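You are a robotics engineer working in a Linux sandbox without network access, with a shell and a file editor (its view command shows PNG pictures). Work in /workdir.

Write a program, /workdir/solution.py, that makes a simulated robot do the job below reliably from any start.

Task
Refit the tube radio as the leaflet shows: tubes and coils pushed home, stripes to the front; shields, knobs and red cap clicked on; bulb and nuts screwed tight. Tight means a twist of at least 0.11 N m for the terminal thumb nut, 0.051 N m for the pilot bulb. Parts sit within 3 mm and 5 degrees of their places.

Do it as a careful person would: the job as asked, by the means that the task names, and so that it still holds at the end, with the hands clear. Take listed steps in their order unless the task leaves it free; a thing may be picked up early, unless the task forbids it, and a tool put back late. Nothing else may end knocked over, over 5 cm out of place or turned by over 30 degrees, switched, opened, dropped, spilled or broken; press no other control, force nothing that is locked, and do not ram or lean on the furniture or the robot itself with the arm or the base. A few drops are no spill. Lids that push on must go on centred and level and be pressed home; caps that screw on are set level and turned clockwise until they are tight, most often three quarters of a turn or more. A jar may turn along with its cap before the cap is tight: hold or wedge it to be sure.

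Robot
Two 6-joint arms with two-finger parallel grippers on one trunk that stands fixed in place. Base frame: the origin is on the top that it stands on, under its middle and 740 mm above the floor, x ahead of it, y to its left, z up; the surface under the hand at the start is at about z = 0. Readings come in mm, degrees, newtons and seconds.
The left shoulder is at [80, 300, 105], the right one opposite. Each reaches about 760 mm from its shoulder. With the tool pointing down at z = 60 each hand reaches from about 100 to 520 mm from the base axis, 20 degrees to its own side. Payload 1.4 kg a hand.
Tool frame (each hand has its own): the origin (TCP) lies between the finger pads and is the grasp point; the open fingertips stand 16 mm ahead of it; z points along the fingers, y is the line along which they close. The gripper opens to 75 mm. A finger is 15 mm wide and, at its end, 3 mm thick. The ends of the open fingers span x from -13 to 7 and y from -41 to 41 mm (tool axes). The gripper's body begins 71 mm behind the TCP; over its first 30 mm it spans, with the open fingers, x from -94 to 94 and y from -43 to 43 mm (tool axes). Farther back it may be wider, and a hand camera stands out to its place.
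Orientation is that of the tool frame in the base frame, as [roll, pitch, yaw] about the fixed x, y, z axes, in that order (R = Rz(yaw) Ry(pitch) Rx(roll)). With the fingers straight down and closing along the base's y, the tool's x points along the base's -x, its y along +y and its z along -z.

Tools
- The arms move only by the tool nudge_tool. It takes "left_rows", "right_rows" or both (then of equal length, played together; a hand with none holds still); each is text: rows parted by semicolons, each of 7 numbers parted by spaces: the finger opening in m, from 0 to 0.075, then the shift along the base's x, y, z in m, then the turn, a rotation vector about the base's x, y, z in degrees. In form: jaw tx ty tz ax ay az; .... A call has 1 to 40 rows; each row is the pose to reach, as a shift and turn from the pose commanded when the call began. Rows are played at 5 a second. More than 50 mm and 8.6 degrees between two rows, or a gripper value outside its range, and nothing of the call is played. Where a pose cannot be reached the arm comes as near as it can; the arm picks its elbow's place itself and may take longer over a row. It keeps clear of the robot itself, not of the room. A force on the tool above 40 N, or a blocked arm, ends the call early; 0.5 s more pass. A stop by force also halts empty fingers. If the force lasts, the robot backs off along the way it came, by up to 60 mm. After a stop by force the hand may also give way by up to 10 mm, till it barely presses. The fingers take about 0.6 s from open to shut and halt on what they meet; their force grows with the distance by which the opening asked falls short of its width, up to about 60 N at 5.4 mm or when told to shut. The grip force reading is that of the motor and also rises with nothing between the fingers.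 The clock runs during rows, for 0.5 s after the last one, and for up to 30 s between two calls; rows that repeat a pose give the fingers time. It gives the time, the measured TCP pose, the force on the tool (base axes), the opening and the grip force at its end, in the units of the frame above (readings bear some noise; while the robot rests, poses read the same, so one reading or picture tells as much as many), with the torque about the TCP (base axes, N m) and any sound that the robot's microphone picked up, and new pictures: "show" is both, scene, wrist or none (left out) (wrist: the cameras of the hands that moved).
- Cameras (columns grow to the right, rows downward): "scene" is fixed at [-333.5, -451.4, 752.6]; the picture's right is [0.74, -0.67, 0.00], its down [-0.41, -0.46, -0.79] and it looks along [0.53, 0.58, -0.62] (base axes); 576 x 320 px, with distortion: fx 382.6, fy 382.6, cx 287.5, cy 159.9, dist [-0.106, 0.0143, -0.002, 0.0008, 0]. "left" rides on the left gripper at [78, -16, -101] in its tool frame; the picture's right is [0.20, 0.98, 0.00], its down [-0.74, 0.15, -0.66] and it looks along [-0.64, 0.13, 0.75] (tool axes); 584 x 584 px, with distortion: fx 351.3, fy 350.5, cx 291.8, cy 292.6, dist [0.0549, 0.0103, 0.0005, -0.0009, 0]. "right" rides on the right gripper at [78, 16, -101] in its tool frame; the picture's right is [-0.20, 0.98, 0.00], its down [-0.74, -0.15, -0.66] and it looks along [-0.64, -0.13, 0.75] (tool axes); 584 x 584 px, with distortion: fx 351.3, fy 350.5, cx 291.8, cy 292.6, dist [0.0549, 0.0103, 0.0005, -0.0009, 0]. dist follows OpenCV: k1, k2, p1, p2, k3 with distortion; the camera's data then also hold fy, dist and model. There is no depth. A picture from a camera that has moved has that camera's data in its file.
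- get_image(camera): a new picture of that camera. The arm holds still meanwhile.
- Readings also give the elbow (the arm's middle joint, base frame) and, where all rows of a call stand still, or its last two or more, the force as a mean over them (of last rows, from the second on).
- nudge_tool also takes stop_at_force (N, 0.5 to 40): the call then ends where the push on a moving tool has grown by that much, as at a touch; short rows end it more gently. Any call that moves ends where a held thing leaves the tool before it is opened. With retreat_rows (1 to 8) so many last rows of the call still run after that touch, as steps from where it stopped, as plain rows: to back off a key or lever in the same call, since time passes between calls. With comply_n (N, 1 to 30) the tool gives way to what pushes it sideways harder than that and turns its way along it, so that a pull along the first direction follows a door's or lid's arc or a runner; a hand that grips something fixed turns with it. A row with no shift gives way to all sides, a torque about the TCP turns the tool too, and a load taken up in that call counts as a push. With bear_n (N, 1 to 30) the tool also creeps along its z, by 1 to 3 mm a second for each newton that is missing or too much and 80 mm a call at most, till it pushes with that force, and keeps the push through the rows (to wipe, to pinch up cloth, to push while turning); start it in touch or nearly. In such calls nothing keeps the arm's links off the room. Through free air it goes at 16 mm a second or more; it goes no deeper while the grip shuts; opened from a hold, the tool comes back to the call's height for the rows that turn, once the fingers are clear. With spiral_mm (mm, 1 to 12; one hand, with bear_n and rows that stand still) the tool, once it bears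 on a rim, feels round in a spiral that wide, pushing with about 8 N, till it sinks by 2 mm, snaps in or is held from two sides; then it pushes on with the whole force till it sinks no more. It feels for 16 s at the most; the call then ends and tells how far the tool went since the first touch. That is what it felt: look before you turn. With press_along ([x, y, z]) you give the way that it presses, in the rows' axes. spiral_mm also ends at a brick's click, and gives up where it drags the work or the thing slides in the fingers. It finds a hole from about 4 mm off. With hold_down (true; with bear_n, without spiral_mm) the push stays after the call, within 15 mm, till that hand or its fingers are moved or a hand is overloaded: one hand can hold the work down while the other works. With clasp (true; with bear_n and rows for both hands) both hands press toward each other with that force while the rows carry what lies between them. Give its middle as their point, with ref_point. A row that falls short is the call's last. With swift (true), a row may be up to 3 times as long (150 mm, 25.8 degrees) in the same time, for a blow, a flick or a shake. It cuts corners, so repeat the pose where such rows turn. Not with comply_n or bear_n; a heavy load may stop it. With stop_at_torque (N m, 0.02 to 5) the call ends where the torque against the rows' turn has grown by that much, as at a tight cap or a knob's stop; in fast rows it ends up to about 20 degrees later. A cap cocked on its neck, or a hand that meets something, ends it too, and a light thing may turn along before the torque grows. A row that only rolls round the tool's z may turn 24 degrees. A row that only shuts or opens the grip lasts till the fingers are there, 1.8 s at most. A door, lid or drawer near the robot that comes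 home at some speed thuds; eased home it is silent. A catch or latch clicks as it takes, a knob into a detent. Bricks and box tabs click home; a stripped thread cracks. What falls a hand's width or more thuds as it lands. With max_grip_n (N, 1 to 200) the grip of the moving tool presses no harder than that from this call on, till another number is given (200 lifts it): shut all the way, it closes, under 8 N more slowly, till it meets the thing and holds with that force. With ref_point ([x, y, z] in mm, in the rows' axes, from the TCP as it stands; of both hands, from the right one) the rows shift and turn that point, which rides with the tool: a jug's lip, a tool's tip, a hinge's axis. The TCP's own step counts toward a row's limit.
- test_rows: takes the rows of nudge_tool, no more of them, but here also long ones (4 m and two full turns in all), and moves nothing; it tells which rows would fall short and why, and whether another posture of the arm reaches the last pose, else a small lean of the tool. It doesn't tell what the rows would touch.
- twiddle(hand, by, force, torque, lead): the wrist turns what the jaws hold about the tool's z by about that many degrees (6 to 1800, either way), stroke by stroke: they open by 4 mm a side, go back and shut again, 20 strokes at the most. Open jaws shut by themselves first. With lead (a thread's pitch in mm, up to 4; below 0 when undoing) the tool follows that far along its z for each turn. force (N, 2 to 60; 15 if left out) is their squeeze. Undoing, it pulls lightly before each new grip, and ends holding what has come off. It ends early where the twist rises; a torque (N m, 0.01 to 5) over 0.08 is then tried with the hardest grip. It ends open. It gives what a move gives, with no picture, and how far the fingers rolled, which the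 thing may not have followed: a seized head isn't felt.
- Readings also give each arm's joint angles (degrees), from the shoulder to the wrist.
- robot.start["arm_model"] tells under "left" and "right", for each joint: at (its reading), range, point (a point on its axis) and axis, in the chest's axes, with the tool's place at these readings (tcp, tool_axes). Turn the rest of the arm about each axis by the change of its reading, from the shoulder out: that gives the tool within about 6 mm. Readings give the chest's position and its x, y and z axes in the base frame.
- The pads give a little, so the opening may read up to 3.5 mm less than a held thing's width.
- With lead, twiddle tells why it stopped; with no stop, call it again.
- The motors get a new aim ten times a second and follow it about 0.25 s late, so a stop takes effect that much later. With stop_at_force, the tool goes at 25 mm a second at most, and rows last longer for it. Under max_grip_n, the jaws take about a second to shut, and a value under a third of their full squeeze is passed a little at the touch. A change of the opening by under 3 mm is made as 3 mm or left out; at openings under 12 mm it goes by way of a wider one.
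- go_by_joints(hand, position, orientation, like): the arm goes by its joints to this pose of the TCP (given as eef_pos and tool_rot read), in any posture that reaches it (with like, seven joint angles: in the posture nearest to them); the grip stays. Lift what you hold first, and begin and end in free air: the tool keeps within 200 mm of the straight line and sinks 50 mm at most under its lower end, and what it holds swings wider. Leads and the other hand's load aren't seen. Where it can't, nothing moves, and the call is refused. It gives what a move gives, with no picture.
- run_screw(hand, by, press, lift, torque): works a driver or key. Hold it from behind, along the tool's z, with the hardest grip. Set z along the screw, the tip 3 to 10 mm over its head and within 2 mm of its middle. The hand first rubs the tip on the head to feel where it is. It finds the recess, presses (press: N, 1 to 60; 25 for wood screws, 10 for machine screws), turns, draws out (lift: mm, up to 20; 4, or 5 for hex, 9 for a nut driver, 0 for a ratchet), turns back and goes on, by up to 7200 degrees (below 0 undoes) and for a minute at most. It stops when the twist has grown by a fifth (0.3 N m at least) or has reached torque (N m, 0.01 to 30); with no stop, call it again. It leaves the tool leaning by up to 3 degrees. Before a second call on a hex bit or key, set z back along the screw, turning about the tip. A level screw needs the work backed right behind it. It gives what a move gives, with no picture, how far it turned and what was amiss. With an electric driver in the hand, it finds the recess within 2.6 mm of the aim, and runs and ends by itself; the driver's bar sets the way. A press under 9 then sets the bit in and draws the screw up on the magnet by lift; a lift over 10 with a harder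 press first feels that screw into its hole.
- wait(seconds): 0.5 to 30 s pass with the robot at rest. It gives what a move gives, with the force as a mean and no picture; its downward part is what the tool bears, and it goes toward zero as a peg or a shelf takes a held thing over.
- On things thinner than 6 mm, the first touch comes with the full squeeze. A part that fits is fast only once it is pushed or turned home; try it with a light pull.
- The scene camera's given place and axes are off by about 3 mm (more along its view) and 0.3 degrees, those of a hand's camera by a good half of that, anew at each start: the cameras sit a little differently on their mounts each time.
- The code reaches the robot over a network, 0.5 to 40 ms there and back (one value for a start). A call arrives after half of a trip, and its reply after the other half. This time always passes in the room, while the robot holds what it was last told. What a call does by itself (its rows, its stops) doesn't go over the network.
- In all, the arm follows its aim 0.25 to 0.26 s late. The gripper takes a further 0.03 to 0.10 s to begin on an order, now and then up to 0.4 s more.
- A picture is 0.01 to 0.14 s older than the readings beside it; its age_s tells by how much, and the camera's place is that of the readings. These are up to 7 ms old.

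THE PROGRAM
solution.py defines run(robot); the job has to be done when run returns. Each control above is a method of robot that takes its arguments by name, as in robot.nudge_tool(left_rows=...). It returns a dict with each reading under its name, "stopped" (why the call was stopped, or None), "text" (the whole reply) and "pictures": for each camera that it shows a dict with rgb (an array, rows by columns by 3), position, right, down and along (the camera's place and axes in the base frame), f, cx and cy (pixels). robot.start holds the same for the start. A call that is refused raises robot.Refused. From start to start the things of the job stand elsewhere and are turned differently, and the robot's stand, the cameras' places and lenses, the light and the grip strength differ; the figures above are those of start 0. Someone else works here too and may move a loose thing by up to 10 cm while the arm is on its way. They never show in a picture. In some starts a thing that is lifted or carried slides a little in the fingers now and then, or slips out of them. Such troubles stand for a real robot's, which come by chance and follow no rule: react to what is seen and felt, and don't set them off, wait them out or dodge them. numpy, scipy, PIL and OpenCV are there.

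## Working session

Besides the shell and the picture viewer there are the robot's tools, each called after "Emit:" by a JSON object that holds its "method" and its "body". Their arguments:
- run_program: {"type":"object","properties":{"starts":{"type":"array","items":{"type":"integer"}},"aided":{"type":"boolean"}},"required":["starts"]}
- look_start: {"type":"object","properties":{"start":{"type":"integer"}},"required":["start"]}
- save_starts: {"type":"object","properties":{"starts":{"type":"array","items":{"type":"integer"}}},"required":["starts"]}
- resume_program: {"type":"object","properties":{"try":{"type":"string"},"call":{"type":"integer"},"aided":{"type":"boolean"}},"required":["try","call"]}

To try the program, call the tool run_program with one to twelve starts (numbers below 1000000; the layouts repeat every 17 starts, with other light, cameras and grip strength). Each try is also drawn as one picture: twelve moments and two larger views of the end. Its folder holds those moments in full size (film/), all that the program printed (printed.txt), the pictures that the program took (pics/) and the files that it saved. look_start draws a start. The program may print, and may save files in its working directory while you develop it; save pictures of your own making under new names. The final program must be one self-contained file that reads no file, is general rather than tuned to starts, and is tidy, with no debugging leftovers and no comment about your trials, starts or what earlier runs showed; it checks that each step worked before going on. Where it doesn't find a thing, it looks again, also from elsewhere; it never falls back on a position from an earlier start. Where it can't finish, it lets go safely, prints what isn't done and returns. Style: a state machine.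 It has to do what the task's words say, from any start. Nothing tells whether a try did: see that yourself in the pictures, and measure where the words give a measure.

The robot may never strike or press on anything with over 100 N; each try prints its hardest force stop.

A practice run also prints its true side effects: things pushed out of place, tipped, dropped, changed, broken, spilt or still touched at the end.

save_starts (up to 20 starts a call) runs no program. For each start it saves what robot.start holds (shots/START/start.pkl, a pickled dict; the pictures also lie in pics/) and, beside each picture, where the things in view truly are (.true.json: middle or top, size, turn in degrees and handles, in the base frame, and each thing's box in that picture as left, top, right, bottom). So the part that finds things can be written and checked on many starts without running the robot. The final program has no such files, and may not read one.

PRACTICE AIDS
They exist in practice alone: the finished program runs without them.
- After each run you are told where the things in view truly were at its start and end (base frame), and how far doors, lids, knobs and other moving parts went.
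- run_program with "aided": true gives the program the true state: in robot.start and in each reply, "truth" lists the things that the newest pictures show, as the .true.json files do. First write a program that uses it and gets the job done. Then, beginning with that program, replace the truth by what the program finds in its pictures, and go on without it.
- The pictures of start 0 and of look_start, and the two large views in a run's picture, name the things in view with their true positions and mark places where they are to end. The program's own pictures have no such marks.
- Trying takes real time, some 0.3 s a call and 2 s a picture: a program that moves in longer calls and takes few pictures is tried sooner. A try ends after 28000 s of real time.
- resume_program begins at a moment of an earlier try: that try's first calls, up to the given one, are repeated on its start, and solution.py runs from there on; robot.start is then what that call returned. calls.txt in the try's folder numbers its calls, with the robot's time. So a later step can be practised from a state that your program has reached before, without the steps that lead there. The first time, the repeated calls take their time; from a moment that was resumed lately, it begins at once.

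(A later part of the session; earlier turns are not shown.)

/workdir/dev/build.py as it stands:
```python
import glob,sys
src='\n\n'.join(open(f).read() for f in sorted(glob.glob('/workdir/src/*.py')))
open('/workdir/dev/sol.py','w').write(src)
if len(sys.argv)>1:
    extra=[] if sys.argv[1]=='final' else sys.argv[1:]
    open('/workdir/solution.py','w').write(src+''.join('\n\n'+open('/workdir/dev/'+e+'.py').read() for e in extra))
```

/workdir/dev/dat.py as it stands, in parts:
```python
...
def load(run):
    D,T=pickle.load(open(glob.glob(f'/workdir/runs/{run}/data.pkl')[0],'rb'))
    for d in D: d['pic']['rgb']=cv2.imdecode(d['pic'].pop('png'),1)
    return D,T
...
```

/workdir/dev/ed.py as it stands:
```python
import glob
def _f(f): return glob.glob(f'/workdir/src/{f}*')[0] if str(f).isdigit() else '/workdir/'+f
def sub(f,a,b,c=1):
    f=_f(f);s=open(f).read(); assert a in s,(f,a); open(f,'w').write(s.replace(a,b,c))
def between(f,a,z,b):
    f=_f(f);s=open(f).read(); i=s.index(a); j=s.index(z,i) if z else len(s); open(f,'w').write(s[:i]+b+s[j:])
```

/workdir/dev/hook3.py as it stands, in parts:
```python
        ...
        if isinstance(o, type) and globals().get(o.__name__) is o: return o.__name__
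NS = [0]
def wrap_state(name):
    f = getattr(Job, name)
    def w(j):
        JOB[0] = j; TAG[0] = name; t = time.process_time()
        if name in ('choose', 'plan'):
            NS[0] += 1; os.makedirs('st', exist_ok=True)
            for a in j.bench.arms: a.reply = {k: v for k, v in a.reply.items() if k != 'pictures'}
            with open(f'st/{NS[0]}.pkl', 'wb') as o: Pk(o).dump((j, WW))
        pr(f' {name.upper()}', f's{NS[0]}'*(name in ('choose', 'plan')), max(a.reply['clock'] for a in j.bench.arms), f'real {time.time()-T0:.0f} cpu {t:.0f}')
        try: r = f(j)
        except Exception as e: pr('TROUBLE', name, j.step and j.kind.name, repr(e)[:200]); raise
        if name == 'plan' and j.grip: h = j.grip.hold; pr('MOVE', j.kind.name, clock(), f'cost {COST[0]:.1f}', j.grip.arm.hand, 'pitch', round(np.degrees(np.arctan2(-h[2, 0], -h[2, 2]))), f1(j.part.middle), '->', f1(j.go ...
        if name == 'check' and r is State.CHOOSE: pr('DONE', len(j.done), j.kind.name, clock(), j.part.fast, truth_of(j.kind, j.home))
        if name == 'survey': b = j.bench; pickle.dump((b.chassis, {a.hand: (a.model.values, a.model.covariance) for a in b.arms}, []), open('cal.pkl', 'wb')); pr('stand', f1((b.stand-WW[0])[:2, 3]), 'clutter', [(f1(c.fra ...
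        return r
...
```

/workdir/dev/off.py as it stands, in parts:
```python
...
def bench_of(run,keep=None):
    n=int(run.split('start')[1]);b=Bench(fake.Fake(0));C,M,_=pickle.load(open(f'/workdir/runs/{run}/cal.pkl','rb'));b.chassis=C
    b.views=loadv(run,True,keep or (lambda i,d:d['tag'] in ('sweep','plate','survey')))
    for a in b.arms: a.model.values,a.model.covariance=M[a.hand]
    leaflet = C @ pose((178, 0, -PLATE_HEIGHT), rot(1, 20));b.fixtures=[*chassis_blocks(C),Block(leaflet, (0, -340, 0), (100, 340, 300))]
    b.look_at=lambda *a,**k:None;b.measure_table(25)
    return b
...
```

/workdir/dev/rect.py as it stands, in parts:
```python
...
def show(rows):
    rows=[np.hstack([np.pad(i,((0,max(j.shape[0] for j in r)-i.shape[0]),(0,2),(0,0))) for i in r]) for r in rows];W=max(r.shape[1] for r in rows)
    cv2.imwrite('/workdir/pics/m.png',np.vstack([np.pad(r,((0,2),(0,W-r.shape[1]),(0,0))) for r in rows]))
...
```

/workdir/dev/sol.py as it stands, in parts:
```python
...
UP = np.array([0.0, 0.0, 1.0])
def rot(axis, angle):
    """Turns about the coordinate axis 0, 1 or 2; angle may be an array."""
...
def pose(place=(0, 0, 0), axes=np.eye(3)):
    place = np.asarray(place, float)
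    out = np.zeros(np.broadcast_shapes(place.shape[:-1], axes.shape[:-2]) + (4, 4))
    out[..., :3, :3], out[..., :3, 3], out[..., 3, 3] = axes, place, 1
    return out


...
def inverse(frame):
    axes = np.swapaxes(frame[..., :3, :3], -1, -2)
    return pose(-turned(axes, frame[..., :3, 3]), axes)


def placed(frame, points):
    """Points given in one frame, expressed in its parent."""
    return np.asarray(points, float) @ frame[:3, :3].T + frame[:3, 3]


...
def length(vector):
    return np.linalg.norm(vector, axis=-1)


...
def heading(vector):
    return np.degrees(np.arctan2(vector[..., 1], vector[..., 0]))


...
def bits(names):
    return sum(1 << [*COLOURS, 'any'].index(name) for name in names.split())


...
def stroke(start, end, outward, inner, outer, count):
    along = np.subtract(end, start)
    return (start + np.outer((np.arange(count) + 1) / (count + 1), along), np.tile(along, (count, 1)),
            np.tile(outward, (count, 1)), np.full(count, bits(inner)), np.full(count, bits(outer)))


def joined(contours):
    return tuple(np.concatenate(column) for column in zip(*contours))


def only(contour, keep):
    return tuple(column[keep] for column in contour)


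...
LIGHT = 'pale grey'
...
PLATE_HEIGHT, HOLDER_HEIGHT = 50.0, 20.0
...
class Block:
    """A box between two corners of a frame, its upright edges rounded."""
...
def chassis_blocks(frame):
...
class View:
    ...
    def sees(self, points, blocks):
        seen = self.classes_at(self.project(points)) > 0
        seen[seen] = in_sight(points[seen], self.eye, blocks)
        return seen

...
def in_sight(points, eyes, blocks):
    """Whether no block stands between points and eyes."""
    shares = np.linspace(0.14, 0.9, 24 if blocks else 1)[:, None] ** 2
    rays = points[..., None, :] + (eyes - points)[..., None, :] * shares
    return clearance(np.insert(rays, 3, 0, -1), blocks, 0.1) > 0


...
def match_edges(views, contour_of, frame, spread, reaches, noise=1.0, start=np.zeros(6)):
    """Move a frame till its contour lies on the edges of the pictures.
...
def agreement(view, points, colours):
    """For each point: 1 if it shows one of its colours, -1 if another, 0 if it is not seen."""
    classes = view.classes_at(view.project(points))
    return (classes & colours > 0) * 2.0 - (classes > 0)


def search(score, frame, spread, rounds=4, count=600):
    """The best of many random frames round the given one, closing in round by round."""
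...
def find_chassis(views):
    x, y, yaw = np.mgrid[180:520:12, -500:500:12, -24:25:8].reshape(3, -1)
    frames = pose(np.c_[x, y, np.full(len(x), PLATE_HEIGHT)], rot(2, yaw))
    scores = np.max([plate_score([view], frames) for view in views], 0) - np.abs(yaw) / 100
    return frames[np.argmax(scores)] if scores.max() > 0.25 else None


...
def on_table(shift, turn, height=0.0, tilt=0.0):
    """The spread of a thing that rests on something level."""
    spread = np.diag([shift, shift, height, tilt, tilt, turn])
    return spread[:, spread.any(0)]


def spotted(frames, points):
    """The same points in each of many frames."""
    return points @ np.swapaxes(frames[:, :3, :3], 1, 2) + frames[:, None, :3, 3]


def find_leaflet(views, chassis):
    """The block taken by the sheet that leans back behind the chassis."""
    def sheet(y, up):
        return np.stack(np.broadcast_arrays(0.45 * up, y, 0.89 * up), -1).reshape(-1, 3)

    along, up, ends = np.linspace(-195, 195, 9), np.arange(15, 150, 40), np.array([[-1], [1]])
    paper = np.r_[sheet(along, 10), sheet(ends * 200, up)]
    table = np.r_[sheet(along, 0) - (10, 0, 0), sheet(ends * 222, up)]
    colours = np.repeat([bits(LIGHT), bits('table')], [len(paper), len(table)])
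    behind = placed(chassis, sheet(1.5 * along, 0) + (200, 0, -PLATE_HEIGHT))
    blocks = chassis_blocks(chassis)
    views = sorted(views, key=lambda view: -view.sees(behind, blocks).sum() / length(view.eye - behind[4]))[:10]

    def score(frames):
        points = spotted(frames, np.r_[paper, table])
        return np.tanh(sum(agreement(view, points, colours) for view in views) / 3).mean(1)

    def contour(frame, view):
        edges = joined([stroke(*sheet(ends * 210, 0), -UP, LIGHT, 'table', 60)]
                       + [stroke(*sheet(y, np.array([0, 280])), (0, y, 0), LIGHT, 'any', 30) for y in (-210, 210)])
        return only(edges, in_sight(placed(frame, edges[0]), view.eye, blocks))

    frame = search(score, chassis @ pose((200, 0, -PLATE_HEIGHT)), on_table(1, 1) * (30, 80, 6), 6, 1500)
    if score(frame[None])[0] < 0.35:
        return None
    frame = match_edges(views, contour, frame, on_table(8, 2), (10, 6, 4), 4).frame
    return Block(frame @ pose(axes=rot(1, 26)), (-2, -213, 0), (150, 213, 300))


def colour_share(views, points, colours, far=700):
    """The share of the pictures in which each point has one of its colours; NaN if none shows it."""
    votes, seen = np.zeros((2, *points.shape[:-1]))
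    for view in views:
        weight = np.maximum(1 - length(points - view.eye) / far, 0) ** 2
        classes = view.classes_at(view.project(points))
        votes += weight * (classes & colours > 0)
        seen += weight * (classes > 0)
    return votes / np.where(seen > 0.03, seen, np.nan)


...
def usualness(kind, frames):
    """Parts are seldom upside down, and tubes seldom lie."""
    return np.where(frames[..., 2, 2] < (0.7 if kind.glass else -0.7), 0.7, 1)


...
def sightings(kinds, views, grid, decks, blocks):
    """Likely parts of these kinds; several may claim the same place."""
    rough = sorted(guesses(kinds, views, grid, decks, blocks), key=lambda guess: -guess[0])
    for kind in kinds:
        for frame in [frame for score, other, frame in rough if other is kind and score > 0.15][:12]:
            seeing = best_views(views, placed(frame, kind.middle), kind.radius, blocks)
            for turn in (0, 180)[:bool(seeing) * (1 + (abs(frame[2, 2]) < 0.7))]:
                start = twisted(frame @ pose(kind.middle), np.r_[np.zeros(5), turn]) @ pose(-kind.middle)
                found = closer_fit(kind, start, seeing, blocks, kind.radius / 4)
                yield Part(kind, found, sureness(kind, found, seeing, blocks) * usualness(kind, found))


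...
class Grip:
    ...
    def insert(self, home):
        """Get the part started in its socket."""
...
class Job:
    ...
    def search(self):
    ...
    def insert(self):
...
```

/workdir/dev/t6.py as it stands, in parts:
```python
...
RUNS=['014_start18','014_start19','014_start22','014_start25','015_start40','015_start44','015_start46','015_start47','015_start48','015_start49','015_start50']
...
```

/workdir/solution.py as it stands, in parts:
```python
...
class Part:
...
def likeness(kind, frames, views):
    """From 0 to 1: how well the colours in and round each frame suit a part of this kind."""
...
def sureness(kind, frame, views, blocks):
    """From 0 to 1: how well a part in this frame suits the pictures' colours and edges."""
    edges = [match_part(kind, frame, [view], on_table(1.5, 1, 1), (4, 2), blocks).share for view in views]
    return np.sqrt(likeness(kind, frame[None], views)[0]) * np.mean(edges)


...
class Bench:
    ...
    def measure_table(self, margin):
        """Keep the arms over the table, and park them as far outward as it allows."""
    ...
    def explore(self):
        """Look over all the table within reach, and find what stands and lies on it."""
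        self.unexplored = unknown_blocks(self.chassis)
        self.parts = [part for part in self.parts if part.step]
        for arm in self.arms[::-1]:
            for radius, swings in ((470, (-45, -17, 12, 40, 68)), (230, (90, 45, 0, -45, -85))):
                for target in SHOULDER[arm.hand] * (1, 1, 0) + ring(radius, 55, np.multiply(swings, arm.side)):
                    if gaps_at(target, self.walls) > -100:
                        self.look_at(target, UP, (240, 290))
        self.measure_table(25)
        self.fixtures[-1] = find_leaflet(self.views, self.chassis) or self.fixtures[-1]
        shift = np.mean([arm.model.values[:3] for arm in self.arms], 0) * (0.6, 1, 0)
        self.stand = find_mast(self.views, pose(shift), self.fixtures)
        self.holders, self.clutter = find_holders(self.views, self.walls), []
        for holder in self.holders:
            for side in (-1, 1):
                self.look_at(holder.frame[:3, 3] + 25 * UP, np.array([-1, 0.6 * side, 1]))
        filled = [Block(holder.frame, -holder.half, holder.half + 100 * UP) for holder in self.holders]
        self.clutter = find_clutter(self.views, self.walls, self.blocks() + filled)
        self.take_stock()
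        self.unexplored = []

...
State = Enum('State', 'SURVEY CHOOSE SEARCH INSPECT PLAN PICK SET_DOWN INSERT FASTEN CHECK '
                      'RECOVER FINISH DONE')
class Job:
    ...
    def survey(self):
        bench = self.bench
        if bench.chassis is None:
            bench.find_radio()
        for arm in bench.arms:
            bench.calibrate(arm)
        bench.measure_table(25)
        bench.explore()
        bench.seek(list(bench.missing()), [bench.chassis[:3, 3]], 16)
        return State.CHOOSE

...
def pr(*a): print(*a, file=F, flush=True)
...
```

```bash
cd /workdir/dev; cat dat.py mont.py; python -c "
import pickle
L=pickle.load(open('LAY.pkl','rb'))
print(sorted({t['name'] for T in L.values() for t in T}))
for n,T in sorted(L.items()):
    c=[t for t in T if t['name']=='radio chassis'][0]
    print(n,c['centre'],c['yaw'],len(T))
"; grep -v refused ../runs/021_start22/log.txt | head -120
```

```text
import pickle,glob,cv2,numpy as np
def load(run):
    D,T=pickle.load(open(glob.glob(f'/workdir/runs/{run}/data.pkl')[0],'rb'))
    for d in D: d['pic']['rgb']=cv2.imdecode(d['pic'].pop('png'),1)
    return D,T
def mont(ims,cols,sc=1,name='m'):
    ims=[cv2.resize(np.ascontiguousarray(i[...,::-1]),None,fx=sc,fy=sc,interpolation=cv2.INTER_AREA if sc<1 else cv2.INTER_CUBIC) for i in ims];H=max(i.shape[0] for i in ims);W=max(i.shape[1] for i in ims)
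    ims=[np.pad(i,((0,H-i.shape[0]+1),(0,W-i.shape[1]+1),(0,0))) for i in ims]
    while len(ims)%cols: ims.append(ims[0]*0)
    cv2.imwrite(f'/workdir/pics/{name}.png',np.vstack([np.hstack(ims[i:i+cols]) for i in range(0,len(ims),cols)]))
def views(run,rgb=True):
    f=open(glob.glob(f'/workdir/runs/{run}/views.pkl')[0],'rb');D=[]
    try:
        while 1: D.append(pickle.load(f))
    except (EOFError,pickle.UnpicklingError): pass
    if rgb:
        for d in D: d['pic']['rgb']=cv2.imdecode(d['pic'].pop('png'),1)
    return D
import sys,cv2,numpy as np,glob
# usage: mont.py rundir cols scale id[:x0,y0,x1,y1] ...   (crops in the upright picture)
d,cols,sc=sys.argv[1],int(sys.argv[2]),float(sys.argv[3])
d=sorted(glob.glob(f'/workdir/runs/{d}*'))[-1] if not d.startswith('/') else d
ims=[];crop=None
for a in sys.argv[4:]:
    n,*c=a.split(':')
    f=sorted(glob.glob(f'{d}/pics/{int(n):03d}_*.png') if n.isdigit() else glob.glob(f'{d}/{n}*.png')+glob.glob(f'{d}/{n}*.jpg'))[0]
    im=cv2.imread(f)
    if 'scene' not in f and '/pics/' in f: im=im[::-1,::-1]
    if c: crop=[int(v) for v in c[0].split(',')]
    if crop: im=im[crop[1]:crop[3],crop[0]:crop[2]]
    im=cv2.resize(im,None,fx=sc,fy=sc,interpolation=cv2.INTER_CUBIC if sc>1 else cv2.INTER_AREA)
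    cv2.putText(im,n,(3,14),0,.5,(0,255,255),1);ims.append(im)
H=max(i.shape[0] for i in ims);W=max(i.shape[1] for i in ims)
ims=[np.pad(i,((0,H-i.shape[0]),(0,W-i.shape[1]),(0,0))) for i in ims]
while len(ims)%cols: ims.append(ims[0]*0)
cv2.imwrite('/workdir/pics/m.png',np.vstack([np.hstack(ims[i:i+cols]) for i in range(0,len(ims),cols)]))
['block battery', 'blue coil', 'coil holder', 'fuse bin', 'large knob', 'leaflet', 'pen', 'pencil', 'pilot bulb', 'power tube', 'radio chassis', 'rectifier tube', 'red bulb cap', 'red coil', 'slim tube', 'small knob', 'speaker', 'terminal thumb nut', 'tube holder', 'tube shield', 'yellow coil']
0 [325.0, 260.0, 53.0] -90.0 23
1 [275.0, 110.0, 53.0] -90.0 23
2 [325.0, 160.0, 53.0] -90.0 24
 SURVEY  0.0 real 0 cpu 0
   look [392.3 32.3 55.] (30, 'right', '[14.5 -61.6 231.8]')
   look [509.5 -162.6 55.] (31, 'right', '[-89.9 -33.1 273.7]')
   look [519.7 -397.7 55.] (32, 'right', '[-94.3 15.6 272.9]')
   look [60. -530. 55.] None
   look [222.6 -462.6 55.] None
   look [290. -300. 55.] (33, 'right', '[-33.9 -7. 236.8]')
   look [222.6 -137.4 55.] (34, 'right', '[-20.3 -29. 237.7]')
   look [80. -70.9 55.] (35, 'left', '[9.3 -3.7 241.5]')
   look [392.3 -32.3 55.] (36, 'left', '[-28. -35.1 237.9]')
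   look [509.5 162.6 55.] (37, 'left', '[-45.3 19.9 284.8]')
   look [519.7 397.7 55.] (38, 'left', '[-51.2 -3.6 285.7]')
   look [420. 602.1 55.] (39, 'left', '[-1.9 -58.4 233.1]')
   look [236.1 735.8 55.] (40, 'left', '[25.3 -53.1 231.6]')
   look [60. 530. 55.] (41, 'left', '[-7. 5.9 239.3]')
   look [222.6 462.6 55.] (42, 'left', '[-2.2 10.1 240.2]')
   look [290. 300. 55.] (43, 'left', '[3.9 7.6 239.5]')
   look [222.6 137.4 55.] (44, 'left', '[-21.3 34.8 237.2]')
   look [80. 70.9 55.] (45, 'right', '[7.9 5.1 240.5]')
   look [341.7 582.7 35.] (46, 'left', '[-118.7 -100.4 210.2]')
   look [341.7 582.7 35.] (47, 'left', '[-125.5 29.2 225.]')
   look [429.4 -69.6 35.] (48, 'right', '[-142. -62. 212.]')
   look [429.4 -69.6 35.] (49, 'left', '[-205.3 148.7 212.]')
  stock +thunut84 +redcoi79 +yelcoi77 +pilbul73 +redcap72 +thunut72 +larkno70 +blucoi70 +slitub67 +slitub65 +smakno63 +tubshi59 +smakno54 +powtub53 +powtub53 +rectub51![632. -275. 20.] +tubshi50 +pilbul48![693. 73. 8.] +rectub40![391. 625. 40.] missing []
stand [-0.4 0.2] clutter [('[620. -322.]', '[28. 36.]')] leaflet [76. 213. 150.] holders ['[71.3 108.2]', '[44.2 117.4]']
 CHOOSE s1 309.8 real 1470 cpu 38
 INSPECT  309.8 real 1470 cpu 38
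   look [465.7 420.7 7.] (50, 'left', '[-92.7 -42.8 136.7]')
   look [465.7 420.7 7.] (51, 'left', '[-32.1 38.3 205.4]')
  stock +thunut62 -thunut84 missing []
  insp 51 0.84 (0.62, '[0.6 -0.2 0.]', 'T[-0.3 -0.5 0.] y-109/-90 t0/0')
 PLAN s2 330.7 real 1481 cpu 39
MOVE thumb nut 331 cost 0.1 left pitch 0 [466.3 420.5 7.] -> [254. 408. 56.] True cpu 0.1
 PICK  330.7 real 1481 cpu 39
  refit 52 [-0.7 -0.1 -0. 0. 0. 0.] 0.66 False T[0.4 -0.4 0.] y-109/-90 t0/0
  refit 53 [0.8 -1.5 0. 0. 0. 0.] 0.59 False T[-0.4 1.1 0.] y-109/-90 t0/0
  close [-1.9 -0. 1.9 0. -0.1 -0.] 20.3 trim [0. 0. 0.]
  meas 54 [-0.3 0.1 -0. -0. 1.1 -0.] 0.74/31 T[-0.9 1.4 0.3] y-109/-90 t1/1 
 INSERT  342.7 real 1492 cpu 39
  meas 55 [0. 0. -0.1 -0. -0.1 -0.] 0.63/27 T[0.2 0.1 0.6] y-20/-0 t1/0 
  plate [0.4 0.1 -0.1 0. -0. -0.]
  meas 56 [0.1 -0. 0.1 0. 0.1 0.] 0.59/25 T[-0.2 -0. 0.1] y-20/-0 t1/0 
  plate [0.5 0.1 -0.1 0. -0. 0.]
  line [-0.2 -0. -1.1] trim [0. 0. 0.] 352
   push 5 [0.3 -0.1 5.7 -0.1 0.3] [-4. -1.2 -0.8] 
 FASTEN  354.7 real 1506 cpu 40
   push 3 [0.1 0. 5.7 -0.1 0.3] [1.1 0.9 3.3] 
   push 1 [0. -0. 5.9 -0.1 0.3] [0.3 0. 1.7] 
   stroke 57 35 h 5.5 w 19.0 [-0.07, -0.01, 0.05]  T[-0.5 -0.1 6.1] y-19/0 t0/0
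   stroke 58 35 h 3.6 w 19.0 [0.04, -0.23, 0.03]  T[-0.5 -0.1 6.1] y113/0 t0/0
   stroke 59 35 h 4.4 w 19.2 [-0.07, -0.05, 0.03]  T[-0.5 -0.1 5.1] y-112/0 t0/0
   stroke 60 35 h 4.4 w 20.0 [0.11, -0.19, -0.01]  T[-0.5 -0.1 4.1] y22/0 t0/0
   stroke 61 35 h 3.0 w 20.4 [0.0, -0.22, 0.08]  T[-0.5 -0.1 4.1] y148/0 t0/0
   stroke 62 35 h 0.9 w 19.3 [-0.03, -0.02, 0.05]  T[-0.5 -0.1 3.1] y-91/0 t0/0
   stroke 63 35 h 0.6 w 19.2 [-0.04, -0.19, 0.01]  T[-0.5 -0.1 2.1] y23/0 t0/0
   stroke 64 35 h -0.9 w 19.2 [0.12, -0.11, 0.05]  T[-0.5 -0.1 2.1] y156/0 t0/0
   stroke 65 35 h -0.7 w 20.0 [-0.07, -0.03, 0.07]  T[-0.5 -0.1 1.1] y-69/0 t0/0
   stroke 66 35 h 0.1 w 20.4 [-0.04, 0.02, -0.11] stopped in row 11  T[-0.5 -0.1 0.1] y57/0 t0/0
   stroke 67 35 h -1.7 w 19.2 [0.01, 0.07, -0.12] stopped in row 3 ( T[-0.5 -0.1 0.1] y-14/0 t0/0
   stroke 68 61 h -1.5 w 19.0 [0.0, -0.01, -0.01] stopped in row 5 ( T[-0.5 -0.1 0.1] y-17/0 t0/0
 CHECK  562.1 real 1740 cpu 41
  gauge 69 -0.7 T[0. 0. 0.] y-18/-90 t0/0
DONE 1 thumb nut 563 True T[0. 0. 0.] y-18/-90 t0/0
 CHOOSE s3 562.8 real 1741 cpu 41
 INSPECT  562.8 real 1741 cpu 41
   look [456.8 314.6 7.] (70, 'left', '[-83.8 -49.1 186.]')
   look [456.8 314.6 7.] (71, 'left', '[3.7 47. 205.]')
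  stock +thunut79 -thunut72 missing []
  insp 71 0.72 (0.79, '[-0. -0.4 0.]', 'T[0.2 -0.3 0.] y124/-90 t0/0')
 PLAN s4 569.2 real 1747 cpu 42
MOVE thumb nut 569 cost 1.4 left pitch 0 [456.8 314.3 7.] -> [254. 358. 56.] True cpu 0.1
 PICK  569.2 real 1747 cpu 42
  refit 72 [0.4 -0.3 -0.1 0. 0. 0.] 0.72 False T[-0.2 0. 0.1] y124/-90 t0/0
  refit 73 [0.2 0.1 -0.1 0. 0. 0.] 0.62 False T[-0.4 -0. 0.1] y124/-90 t0/0
  close [0.3 0. -0. 0. 0.1 0.5] 20.2 trim [-0. -1.1 -1.5]
  meas 74 [-1. 0.2 -0.4 -0.1 -0.5 0.] 0.73/31 T[-0.2 -0.2 1.2] y125/-90 t1/0 
 INSERT  586.7 real 1761 cpu 42
  meas 75 [0.1 0. -0. 0. 1.1 -0.] 0.70/29 T[-0.2 -0.7 1.] y105/-110 t1/1 
  plate [0.2 0.2 0.1 -0. 0. 0.]
  meas 76 [0.1 -0.1 -0. 0. -0.2 0.] 0.65/27 T[-0.4 -0. 1.3] y105/-110 t0/0 
  plate [0.3 0.2 0.2 0. 0. 0.]
  line [-0.2 0.1 -0.3] trim [0. 0. 0.] 596
   push 5 [0.7 0.7 4.6 -0. 0.1] [0.7 -0.2 2.1] 
 FASTEN  597.7 real 1774 cpu 43
   push 3 [0.7 0.4 4.6 -0. 0.1] [0.8 1.4 4.3] 
   push 1 [0.5 0.4 4.8 -0. 0.1] [3.2 0.7 2.9] 
   stroke 77 35 h 3.8 w 19.2 [0.07, -0.01, 0.08]  T[-0.3 -0.2 5.8] y105/-110 t0/0
   stroke 78 35 h 4.3 w 20.3 [-0.08, 0.01, 0.06]  T[-0.3 -0.2 5.8] y-124/-110 t0/0
   stroke 79 35 h 4.0 w 20.2 [0.01, -0.06, 0.03]  T[-0.3 -0.2 4.8] y-1/-110 t0/0
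   stroke 80 35 h 3.7 w 19.3 [-0.11, -0.05, 0.03]  T[-0.3 -0.2 3.8] y116/-110 t0/0
   stroke 81 35 h 2.3 w 19.2 [-0.01, -0.21, 0.05]  T[-0.3 -0.2 3.8] y-121/-110 t0/0
   stroke 82 35 h 1.5 w 19.2 [0.07, 0.1, 0.09]  T[-0.3 -0.2 2.8] y12/-110 t0/0
   stroke 83 35 h 0.8 w 20.0 [-0.02, -0.11, -0.03]  T[-0.3 -0.2 1.8] y147/-110 t0/0
   stroke 84 35 h 0.1 w 20.4 [-0.06, 0.19, 0.04]  T[-0.3 -0.2 1.8] y-87/-110 t0/0
   stroke 85 35 h 0.7 w 19.3 [0.03, -0.07, 0.05]  T[-0.3 -0.2 0.8] y32/-110 t0/0
   stroke 86 35 h 0.5 w 19.0 [-0.04, -0.04, -0.13] stopped in row 9 ( T[-0.3 -0.2 -0.2] y149/-110 t0/0
   stroke 87 35 h 0.1 w 19.2 [0.03, 0.0, -0.06] stopped in row 4 ( T[-0.3 -0.2 -0.2] y112/-110 t0/0
   stroke 88 61 h -1.1 w 19.0 [-0.01, 0.03, -0.07] stopped in row 5 ( T[-0.3 -0.2 -0.2] y105/-110 t0/0
 CHECK  807.8 real 2015 cpu 44
  gauge 89 0.1 T[0. 0. 0.] y105/-90 t0/0
DONE 2 thumb nut 808 True T[0. 0. 0.] y105/-90 t0/0
 CHOOSE s5 808.5 real 2016 cpu 44
 INSPECT  808.5 real 2016 cpu 44
   look [322.9 -47.9 7.5] (90, 'right', '[-93.9 127.2 139.5]')
   look [322.9 -47.9 7.5] (91, 'right', '[-19. 48.9 203.2]')
  stock +pilbul82 -pilbul73 missing []
  insp 91 0.73 (0.82, '[0.1 -0.9 0.]', 'T[-0. 0.8 0.5] y114/-156 t90/90')
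 PLAN s6 850.5 real 2371 cpu 51
MOVE pilot bulb 850 cost 9.3 right pitch -48 [323. -48.8 7.5] -> [254. 108. 52.] True cpu 0.1
 PICK  850.5 real 2371 cpu 51
  refit 92 [-0.2 1. 0. -0. -0. 0.3] 0.80 False T[0.2 -0.2 0.5] y114/-156 t90/90
  refit 93 [1.2 -0.4 -0.3 -0. -0. -0.2] 0.82 False T[-1. 0.2 0.8] y114/-156 t90/90
  close [0.6 -0. -1. -0.1 -0.3 0.1] 13.4 trim [-0.9 -1.3 -3.4]
  meas 94 [-0.1 -0.1 -0. 0. 0.1 -0.] 1.00/11 T[-0.4 0.1 0.1] y24/135 t90/90 
 INSERT  865.1 real 2383 cpu 52
  meas 95 [0.2 -0. 0. 0. -0. 0.] 0.88/10 T[1.2 0.2 1.7] y-50/40 t0/0 
  plate [-0.7 0. 0.3 -0.1 -0.2 -0.2]
  meas 96 [-0.2 0.2 0. -0.1 -0.1 0.] 0.94/10 T[0.5 -0.6 1.6] y-50/40 t0/0 
  plate [-0.5 0.1 0.3 -0.2 -0.2 -0.2]
  line [0.6 0. -0.1] trim [-0.1 -1.5 -3.2] 885Traceback (most recent call last):
  File "<string>", line 7, in <module>
    print(n,c['centre'],c['yaw'],len(T))
                        ~^^^^^^^
KeyError: 'yaw'
```

```bash
cd /workdir/dev; python -c "
import pickle
L=pickle.load(open('LAY.pkl','rb'))
for n,T in sorted(L.items()):
    c=[t for t in T if t['name']=='radio chassis'][0]
    print(n,c['centre'],c.get('yaw'),len(T),[(t['name'],[round(a-b) for a,b in zip(t['centre'],c['centre'][:2]+[0])],t.get('size'),t.get('yaw')) for t in T if t['name'] in ('leaflet','block battery','fuse bin','pen','pencil','speaker')])
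"; python -c "
import pickle
L=pickle.load(open('/workdir/dev/LAY.pkl','rb'))
for t in L[15]: print(t['name'],t['centre'],t.get('tilt'))"
```

```text
0 [325.0, 260.0, 53.0] -90.0 23 [('leaflet', [294, 30, 133], [420.0, 193.0, 265.0], -88.0), ('speaker', [305, -560, 80], [88.0, 95.0, 160.0], -102.0), ('fuse bin', [275, -890, 63], [150.0, 235.0, 125.0], -90.0)]
1 [275.0, 110.0, 53.0] -90.0 23 [('speaker', [305, -560, 80], [88.0, 95.0, 160.0], -102.0), ('leaflet', [289, -1, 133], [420.0, 193.0, 265.0], -90.0), ('pencil', [288, 616, 89], [172.0, 8.0, 8.0], -29.0)]
2 [325.0, 160.0, 53.0] -90.0 24 [('speaker', [305, -560, 80], [88.0, 95.0, 160.0], -102.0), ('fuse bin', [275, -890, 63], [150.0, 235.0, 125.0], -90.0), ('leaflet', [294, 20, 133], [420.0, 193.0, 265.0], -90.0), ('pencil', [288, 616, 89], [172.0, 8.0, 8.0], -29.0)]
3 [325, -40, 53] None 20 []
4 [325.0, -40.0, 53.0] -90.0 18 []
5 [325.0, 260.0, 53.0] -90.0 24 [('leaflet', [294, 20, 133], [420.0, 193.0, 265.0], -90.0), ('pen', [291, 585, 75], [142.0, 12.0, 10.0], 29.0), ('speaker', [305, -560, 80], [88.0, 95.0, 160.0], -102.0), ('fuse bin', [275, -890, 63], [150.0, 235.0, 125.0], -90.0)]
6 [325.0, -240.0, 53.0] -90.0 20 [('pencil', [288, 616, 89], [172.0, 8.0, 8.0], -29.0)]
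7 [325, -40, 53] None 18 []
8 [325, 160, 53] None 18 []
9 [325.0, 260.0, 53.0] -90.0 18 []
10 [325.0, 110.0, 53.0] -90.0 23 [('leaflet', [296, 18, 133], [420.0, 193.0, 265.0], -90.0), ('speaker', [305, -560, 80], [88.0, 95.0, 160.0], -102.0), ('fuse bin', [275, -890, 63], [150.0, 235.0, 125.0], -90.0)]
11 [325.0, -240.0, 53.0] -90.0 19 [('pencil', [288, 616, 89], [172.0, 8.0, 8.0], -29.0)]
12 [325.0, 210.0, 53.0] -90.0 25 [('speaker', [305, -560, 80], [88.0, 95.0, 160.0], -102.0), ('leaflet', [294, 20, 133], [420.0, 193.0, 265.0], -90.0), ('pen', [291, 585, 75], [142.0, 12.0, 10.0], 29.0), ('pen', [314, 572, 75], [142.0, 12.0, 10.0], 91.0), ('fuse bin', [275, -890, 63], [150.0, 235.0, 125.0], -90.0)]
13 [325.0, -40.0, 53.0] -90.0 23 [('pen', [291, 585, 75], [142.0, 12.0, 10.0], 29.0), ('pencil', [288, 616, 89], [172.0, 8.0, 8.0], -29.0), ('leaflet', [286, -7, 133], [420.0, 193.0, 265.0], -90.0)]
14 [275.0, 110.0, 53.0] -90.0 26 [('speaker', [305, -560, 80], [88.0, 95.0, 160.0], -102.0), ('leaflet', [277, -106, 133], [420.0, 193.0, 265.0], -84.0), ('pen', [314, 572, 75], [142.0, 12.0, 10.0], 91.0), ('pen', [291, 585, 75], [142.0, 12.0, 10.0], 29.0), ('pencil', [288, 616, 89], [172.0, 8.0, 8.0], -29.0), ('block battery', [78, 914, 232], [26.0, 18.0, 48.0], -105.0)]
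15 [325.0, 210.0, 53.0] -90.0 21 [('speaker', [305, -560, 80], [88.0, 95.0, 160.0], -102.0)]
16 [325.0, 260.0, 53.0] -90.0 23 [('leaflet', [294, 20, 133], [420.0, 193.0, 265.0], -90.0), ('speaker', [305, -560, 80], [88.0, 95.0, 160.0], -102.0), ('fuse bin', [275, -890, 63], [150.0, 235.0, 125.0], -90.0)]
terminal thumb nut [529.0, 705.0, 7.0] 0
terminal thumb nut [244.0, 552.0, 7.0] 0
pilot bulb [196.0, 47.0, 8.0] 90
red bulb cap [623.0, -126.0, 14.0] 90
small knob [276.0, -55.0, 10.0] 0
large knob [268.0, -130.0, 10.0] 0
small knob [129.0, 45.0, 10.0] 0
red coil [415.0, -100.0, 41.0] 0
yellow coil [409.0, -297.0, 17.0] 89
blue coil [415.0, -40.0, 41.0] 0
slim tube [379.0, 567.0, 50.0] 0
slim tube [383.0, 497.0, 50.0] 0
tube shield [115.0, -71.0, 20.0] 90
tube shield [271.0, -244.0, 20.0] 90
power tube [448.0, 605.0, 62.0] 0
power tube [454.0, 465.0, 62.0] 0
rectifier tube [451.0, 535.0, 63.0] 0
radio chassis [325.0, 210.0, 53.0] 0
coil holder [415.0, -125.0, 10.0] 0
speaker [630.0, -350.0, 80.0] 0
tube holder [416.0, 534.0, 10.0] 0
```

Emit:
{"method": "look_start", "body": {"start": 49}}

```text
clock: 0.0
left_eef_pos: [211.7, 618.7, 112.3]
left_tool_rot: [179.3, -0.2, -179.7]
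left_ft_force: [-1.0, -0.4, 0.1]
left_ft_torque: [-0.01, 0.0, 0.0]
left_width: 74.9
left_grip_force: 0.1
left_joint angles: [-58.2, 22.3, 0.0, 80.8, 76.5, 90.5, -57.9]
left_elbow: [122.8, 402.1, 348.9]
right_eef_pos: [397.5, -297.2, 120.2]
right_tool_rot: [179.8, -1.8, 179.9]
right_ft_force: [0.0, 1.5, -0.3]
right_ft_torque: [0.01, 0.0, -0.01]
right_width: 74.9
right_grip_force: 0.0
right_joint angles: [0.4, 26.3, 0.0, 73.5, 82.0, 89.8, 0.4]
right_elbow: [197.0, -299.0, 342.0]
chest position: [0.1, -0.1, 105.1]
chest axes: [[1.0, 0.0, 0.0], [0.0, 1.0, 0.0], [0.0, 0.0, 1.0]]
pictures: runs/023_start49/pics/000_scene.png, runs/023_start49/pics/000_right.png, runs/023_start49/pics/000_left.png
```

```bash
cd /workdir/dev; python -c "
import cv2,numpy as np
a=cv2.imread('../runs/023_start49/pics/000_scene.png');print(a.shape)
cv2.imwrite('../pics/m.png',cv2.resize(a,None,fx=2,fy=2,interpolation=cv2.INTER_CUBIC))"
```

```text
(320, 576, 3)
```

View /workdir/pics/m.png

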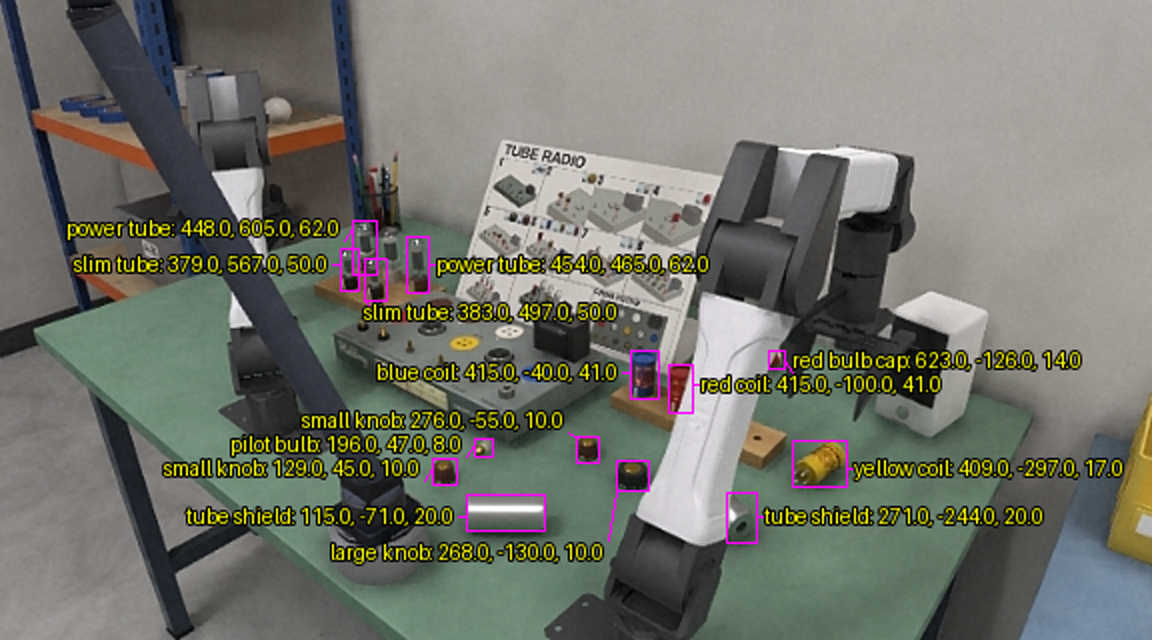

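```bash
cd /workdir/dev; cat > /tmp/e.py <<'EOF'
import sys; sys.path.insert(0,'/workdir/dev')
from ed import *
between(44,'def find_leaflet','def colour_share','''def find_leaflet(views, chassis):
    """The block taken by the sheet that leans back behind the chassis; None if it does not show."""
    def sheet(y, up):
        return np.stack(np.broadcast_arrays(0.45 * up, y, 0.89 * up), -1).reshape(-1, 3)

    along, up, ends = np.linspace(-195, 195, 9), np.arange(15, 150, 25), np.array([[-1], [1]])
    paper = np.r_[sheet(along, 10), sheet(ends * 200, up)]
    table = np.r_[sheet(along, 0) - (10, 0, 0), sheet(ends * 222, up)]
    colours = np.repeat([bits(LIGHT), bits('table wood')], [len(paper), len(table)])
    behind = placed(chassis, sheet(1.5 * along, 60) + (180, 0, -PLATE_HEIGHT))
    blocks = chassis_blocks(chassis)[:2]
    views = sorted(views, key=lambda view: -view.sees(behind, blocks).sum() / length(view.eye - behind[4]))[:12]

    def score(frames):
        points = spotted(frames, np.r_[paper, table])
        return np.tanh(sum(agreement(view, points, colours) * view.sees(points, blocks) for view in views) / 3).mean(1)

    def contour(frame, view):
        edges = joined([stroke(*sheet(ends * 210, 0), -UP, LIGHT, 'table', 60)]
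                       + [stroke(*sheet(y, np.array([0, 280])), (0, y, 0), LIGHT, 'any', 30) for y in (-210, 210)])
        return only(edges, in_sight(placed(frame, edges[0]), view.eye, blocks))

    frames = np.array([search(score, chassis @ pose((x, 0, -PLATE_HEIGHT)), on_table(1, 1) * (15, 70, 5), 5, 200)
                       for x in (125, 160, 195, 230)])
    scores = score(frames)
    if scores.max() < 0.3:
        return None
    frame = match_edges(views, contour, frames[np.argmax(scores)], on_table(8, 2), (10, 6, 4), 4).frame
    return Block(frame @ pose(axes=rot(1, 26)), (-2, -213, 0), (150, 213, 300))


''')
EOF
python /tmp/e.py; python build.py; cat > /tmp/l.py <<'EOF'
import sys; sys.path.insert(0,'/workdir/dev')
from off import *
import sol
src=open('/workdir/dev/sol.py').read(); i=src.index('def find_leaflet'); j=src.index('def colour_share')
exec(src[i:j].replace('    if scores.max()','    print((scores*100).round(),[(inverse(chassis)@f)[:2,3].round().tolist() for f in frames],end=" ")\n    if scores.max()'),sol.__dict__)
for run in RUNS+['021_start22']:
    b=bench_of(run)
    for V in ([v for v in b.views if v.tag=='plate'] or b.views[:30],b.views):
        t=time.time();L=sol.find_leaflet(V,b.chassis)
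        F=L and inverse(b.chassis)@L.frame@pose((-74,0,-150))
        print(run,len(V),L and (F[:2,3],heading(F[:3,0]).round()),round(time.time()-t),flush=True)
EOF
export OMP_NUM_THREADS=1 OPENBLAS_NUM_THREADS=1; python /tmp/l.py
```

```text
[16. 70. 70. 70.] [[134.0, -23.0], [191.0, 1.0], [195.0, -5.0], [189.0, 3.0]] 014_start18 24 (array([195.7,  -1.7]), np.float64(0.0)) 2
[10. 78. 78. 78.] [[122.0, -23.0], [194.0, -13.0], [196.0, -6.0], [195.0, -7.0]] 014_start18 50 (array([194.3,  -2. ]), np.float64(0.0)) 3
[73. 74. 74. 73.] [[196.0, 35.0], [196.0, 16.0], [197.0, 13.0], [194.0, 32.0]] 014_start19 24 (array([200.3,  20.7]), np.float64(-0.0)) 2
[72. 74. 74. 74.] [[196.0, 27.0], [192.0, 18.0], [197.0, 17.0], [197.0, 18.0]] 014_start19 49 (array([200.,  21.]), np.float64(-0.0)) 2
[62. 63. 63. 62.] [[188.0, 22.0], [190.0, 25.0], [191.0, 25.0], [190.0, 22.0]] 014_start22 24 (array([199.9,  21.2]), np.float64(-0.0)) 2
[65. 64. 65. 64.] [[191.0, 24.0], [191.0, 23.0], [196.0, 27.0], [197.0, 27.0]] 014_start22 50 (array([199.1,  21.8]), np.float64(-1.0)) 2
[11. 69. 69. 69.] [[91.0, -14.0], [190.0, 19.0], [189.0, 18.0], [192.0, 19.0]] 014_start25 24 (array([199.8,  20.5]), np.float64(0.0)) 2
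[16. 71. 70. 71.] [[121.0, -27.0], [189.0, 20.0], [191.0, 17.0], [190.0, 21.0]] 014_start25 49 (array([199.2,  20.4]), np.float64(0.0)) 2
[11. 71. 70. 70.] [[122.0, -22.0], [185.0, 7.0], [183.0, 7.0], [185.0, 6.0]] 015_start40 24 (array([190.7,  13. ]), np.float64(-3.0)) 2
[71. 71. 70. 71.] [[185.0, 4.0], [185.0, 5.0], [182.0, 4.0], [186.0, 4.0]] 015_start40 46 (array([191. ,  10.8]), np.float64(-3.0)) 2
[26. 70. 70. 70.] [[145.0, 37.0], [199.0, 14.0], [199.0, 14.0], [201.0, 12.0]] 015_start44 24 (array([203.8,  18.2]), np.float64(-0.0)) 2
[27. 71. 71. 71.] [[146.0, 34.0], [191.0, 10.0], [190.0, 10.0], [194.0, 11.0]] 015_start44 48 (array([201.7,  17.5]), np.float64(0.0)) 2
[22. 74. 74. 74.] [[129.0, 35.0], [191.0, 15.0], [192.0, 15.0], [195.0, 19.0]] 015_start46 24 (array([200.8,  19.6]), np.float64(0.0)) 1
[23. 73. 73. 73.] [[136.0, 26.0], [192.0, 19.0], [194.0, 15.0], [195.0, 19.0]] 015_start46 46 (array([199.5,  20.4]), np.float64(-0.0)) 2
[77. 77. 77. 77.] [[187.0, -8.0], [186.0, -8.0], [185.0, -8.0], [185.0, -7.0]] 015_start47 24 (array([191.2,  -7.4]), np.float64(0.0)) 2
[77. 77. 77. 78.] [[183.0, -11.0], [183.0, -8.0], [183.0, -7.0], [184.0, -7.0]] 015_start47 48 (array([191. ,  -7.3]), np.float64(0.0)) 2
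[64. 65. 65. 65.] [[179.0, -105.0], [179.0, -123.0], [182.0, -106.0], [182.0, -105.0]] 015_start48 24 (array([ 183.6, -114.3]), np.float64(5.0)) 2
[63. 63. 63. 63.] [[179.0, -105.0], [179.0, -105.0], [179.0, -105.0], [179.0, -104.0]] 015_start48 49 (array([ 182.7, -113.3]), np.float64(5.0)) 2
[61. 60. 61. 53.] [[158.0, -18.0], [158.0, -18.0], [164.0, -27.0], [162.0, -15.0]] 015_start49 24 (array([160.1, -26.8]), np.float64(5.0)) 2
[60. 60. 60. 60.] [[160.0, -25.0], [157.0, -19.0], [160.0, -25.0], [159.0, -25.0]] 015_start49 47 (array([158.8, -25.7]), np.float64(5.0)) 2
[23. 64. 65. 64.] [[150.0, 36.0], [198.0, 22.0], [190.0, 30.0], [196.0, 24.0]] 015_start50 24 (array([201.3,  19.4]), np.float64(0.0)) 2
[14. 73. 71. 70.] [[133.0, -7.0], [195.0, 24.0], [197.0, 24.0], [198.0, 22.0]] 015_start50 46 (array([197.2,  19.7]), np.float64(0.0)) 2
[63. 64. 63. 63.] [[187.0, 21.0], [195.0, 34.0], [195.0, 25.0], [199.0, 24.0]] 021_start22 30 (array([200.5,  21.6]), np.float64(-0.0)) 2
[62. 68. 67. 67.] [[187.0, 33.0], [195.0, 25.0], [195.0, 23.0], [195.0, 23.0]] 021_start22 50 (array([198.5,  22.6]), np.float64(-1.0)) 2
```

```bash
cd /workdir/dev; cat > /tmp/e.py <<'EOF'
import sys; sys.path.insert(0,'/workdir/dev')
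from ed import *
sub(65,"pose((178, 0, -PLATE_HEIGHT), rot(1, 20))","pose((130, 0, -PLATE_HEIGHT), rot(1, 25))")
sub(65,"        self.fixtures[-1] = find_leaflet(self.views, self.chassis) or self.fixtures[-1]\n","")
sub(90,"        bench.measure_table(25)\n","        bench.measure_table(25)\n        bench.fixtures[-1] = find_leaflet(bench.views, bench.chassis) or bench.fixtures[-1]\n")
sub(44,"    return np.sqrt(likeness(kind, frame[None], views)[0]) * np.mean(edges)","    return np.sqrt(likeness(kind, frame[None], views)[0]) * np.mean(edges)")
sub(44,"                yield Part(kind, found, sureness(kind, found, seeing, blocks) * usualness(kind, found))",
"""                trust = usualness(kind, found) * (1 - 0.25 / len(seeing) ** 2)
                yield Part(kind, found, trust * sureness(kind, found, seeing, blocks))""")
sub('dev/hook3.py',"        try: r = f(j)\n","        if time.time()-T0 > LIMIT[0] or sum(j.troubles.values()) > LIMIT[1]: pr('ABORT'); return State.DONE\n        try: r = f(j)\n")
sub('dev/hook3.py',"NS = [0]\n","NS = [0]; LIMIT = [6000, 14]\n")
sub('dev/off.py',"b.look_at=lambda *a,**k:None;b.measure_table(25)","b.look_at=lambda *a,**k:None;b.measure_table(25);b.fixtures[-1]=find_leaflet(b.views,C)")
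EOF
python /tmp/e.py; python build.py hook kk hook3; python -c "import ast;ast.parse(open('../solution.py').read())"; python -m pyflakes ../solution.py 2>&1 | head
```

```text
python3.13: No module named pyflakes
```

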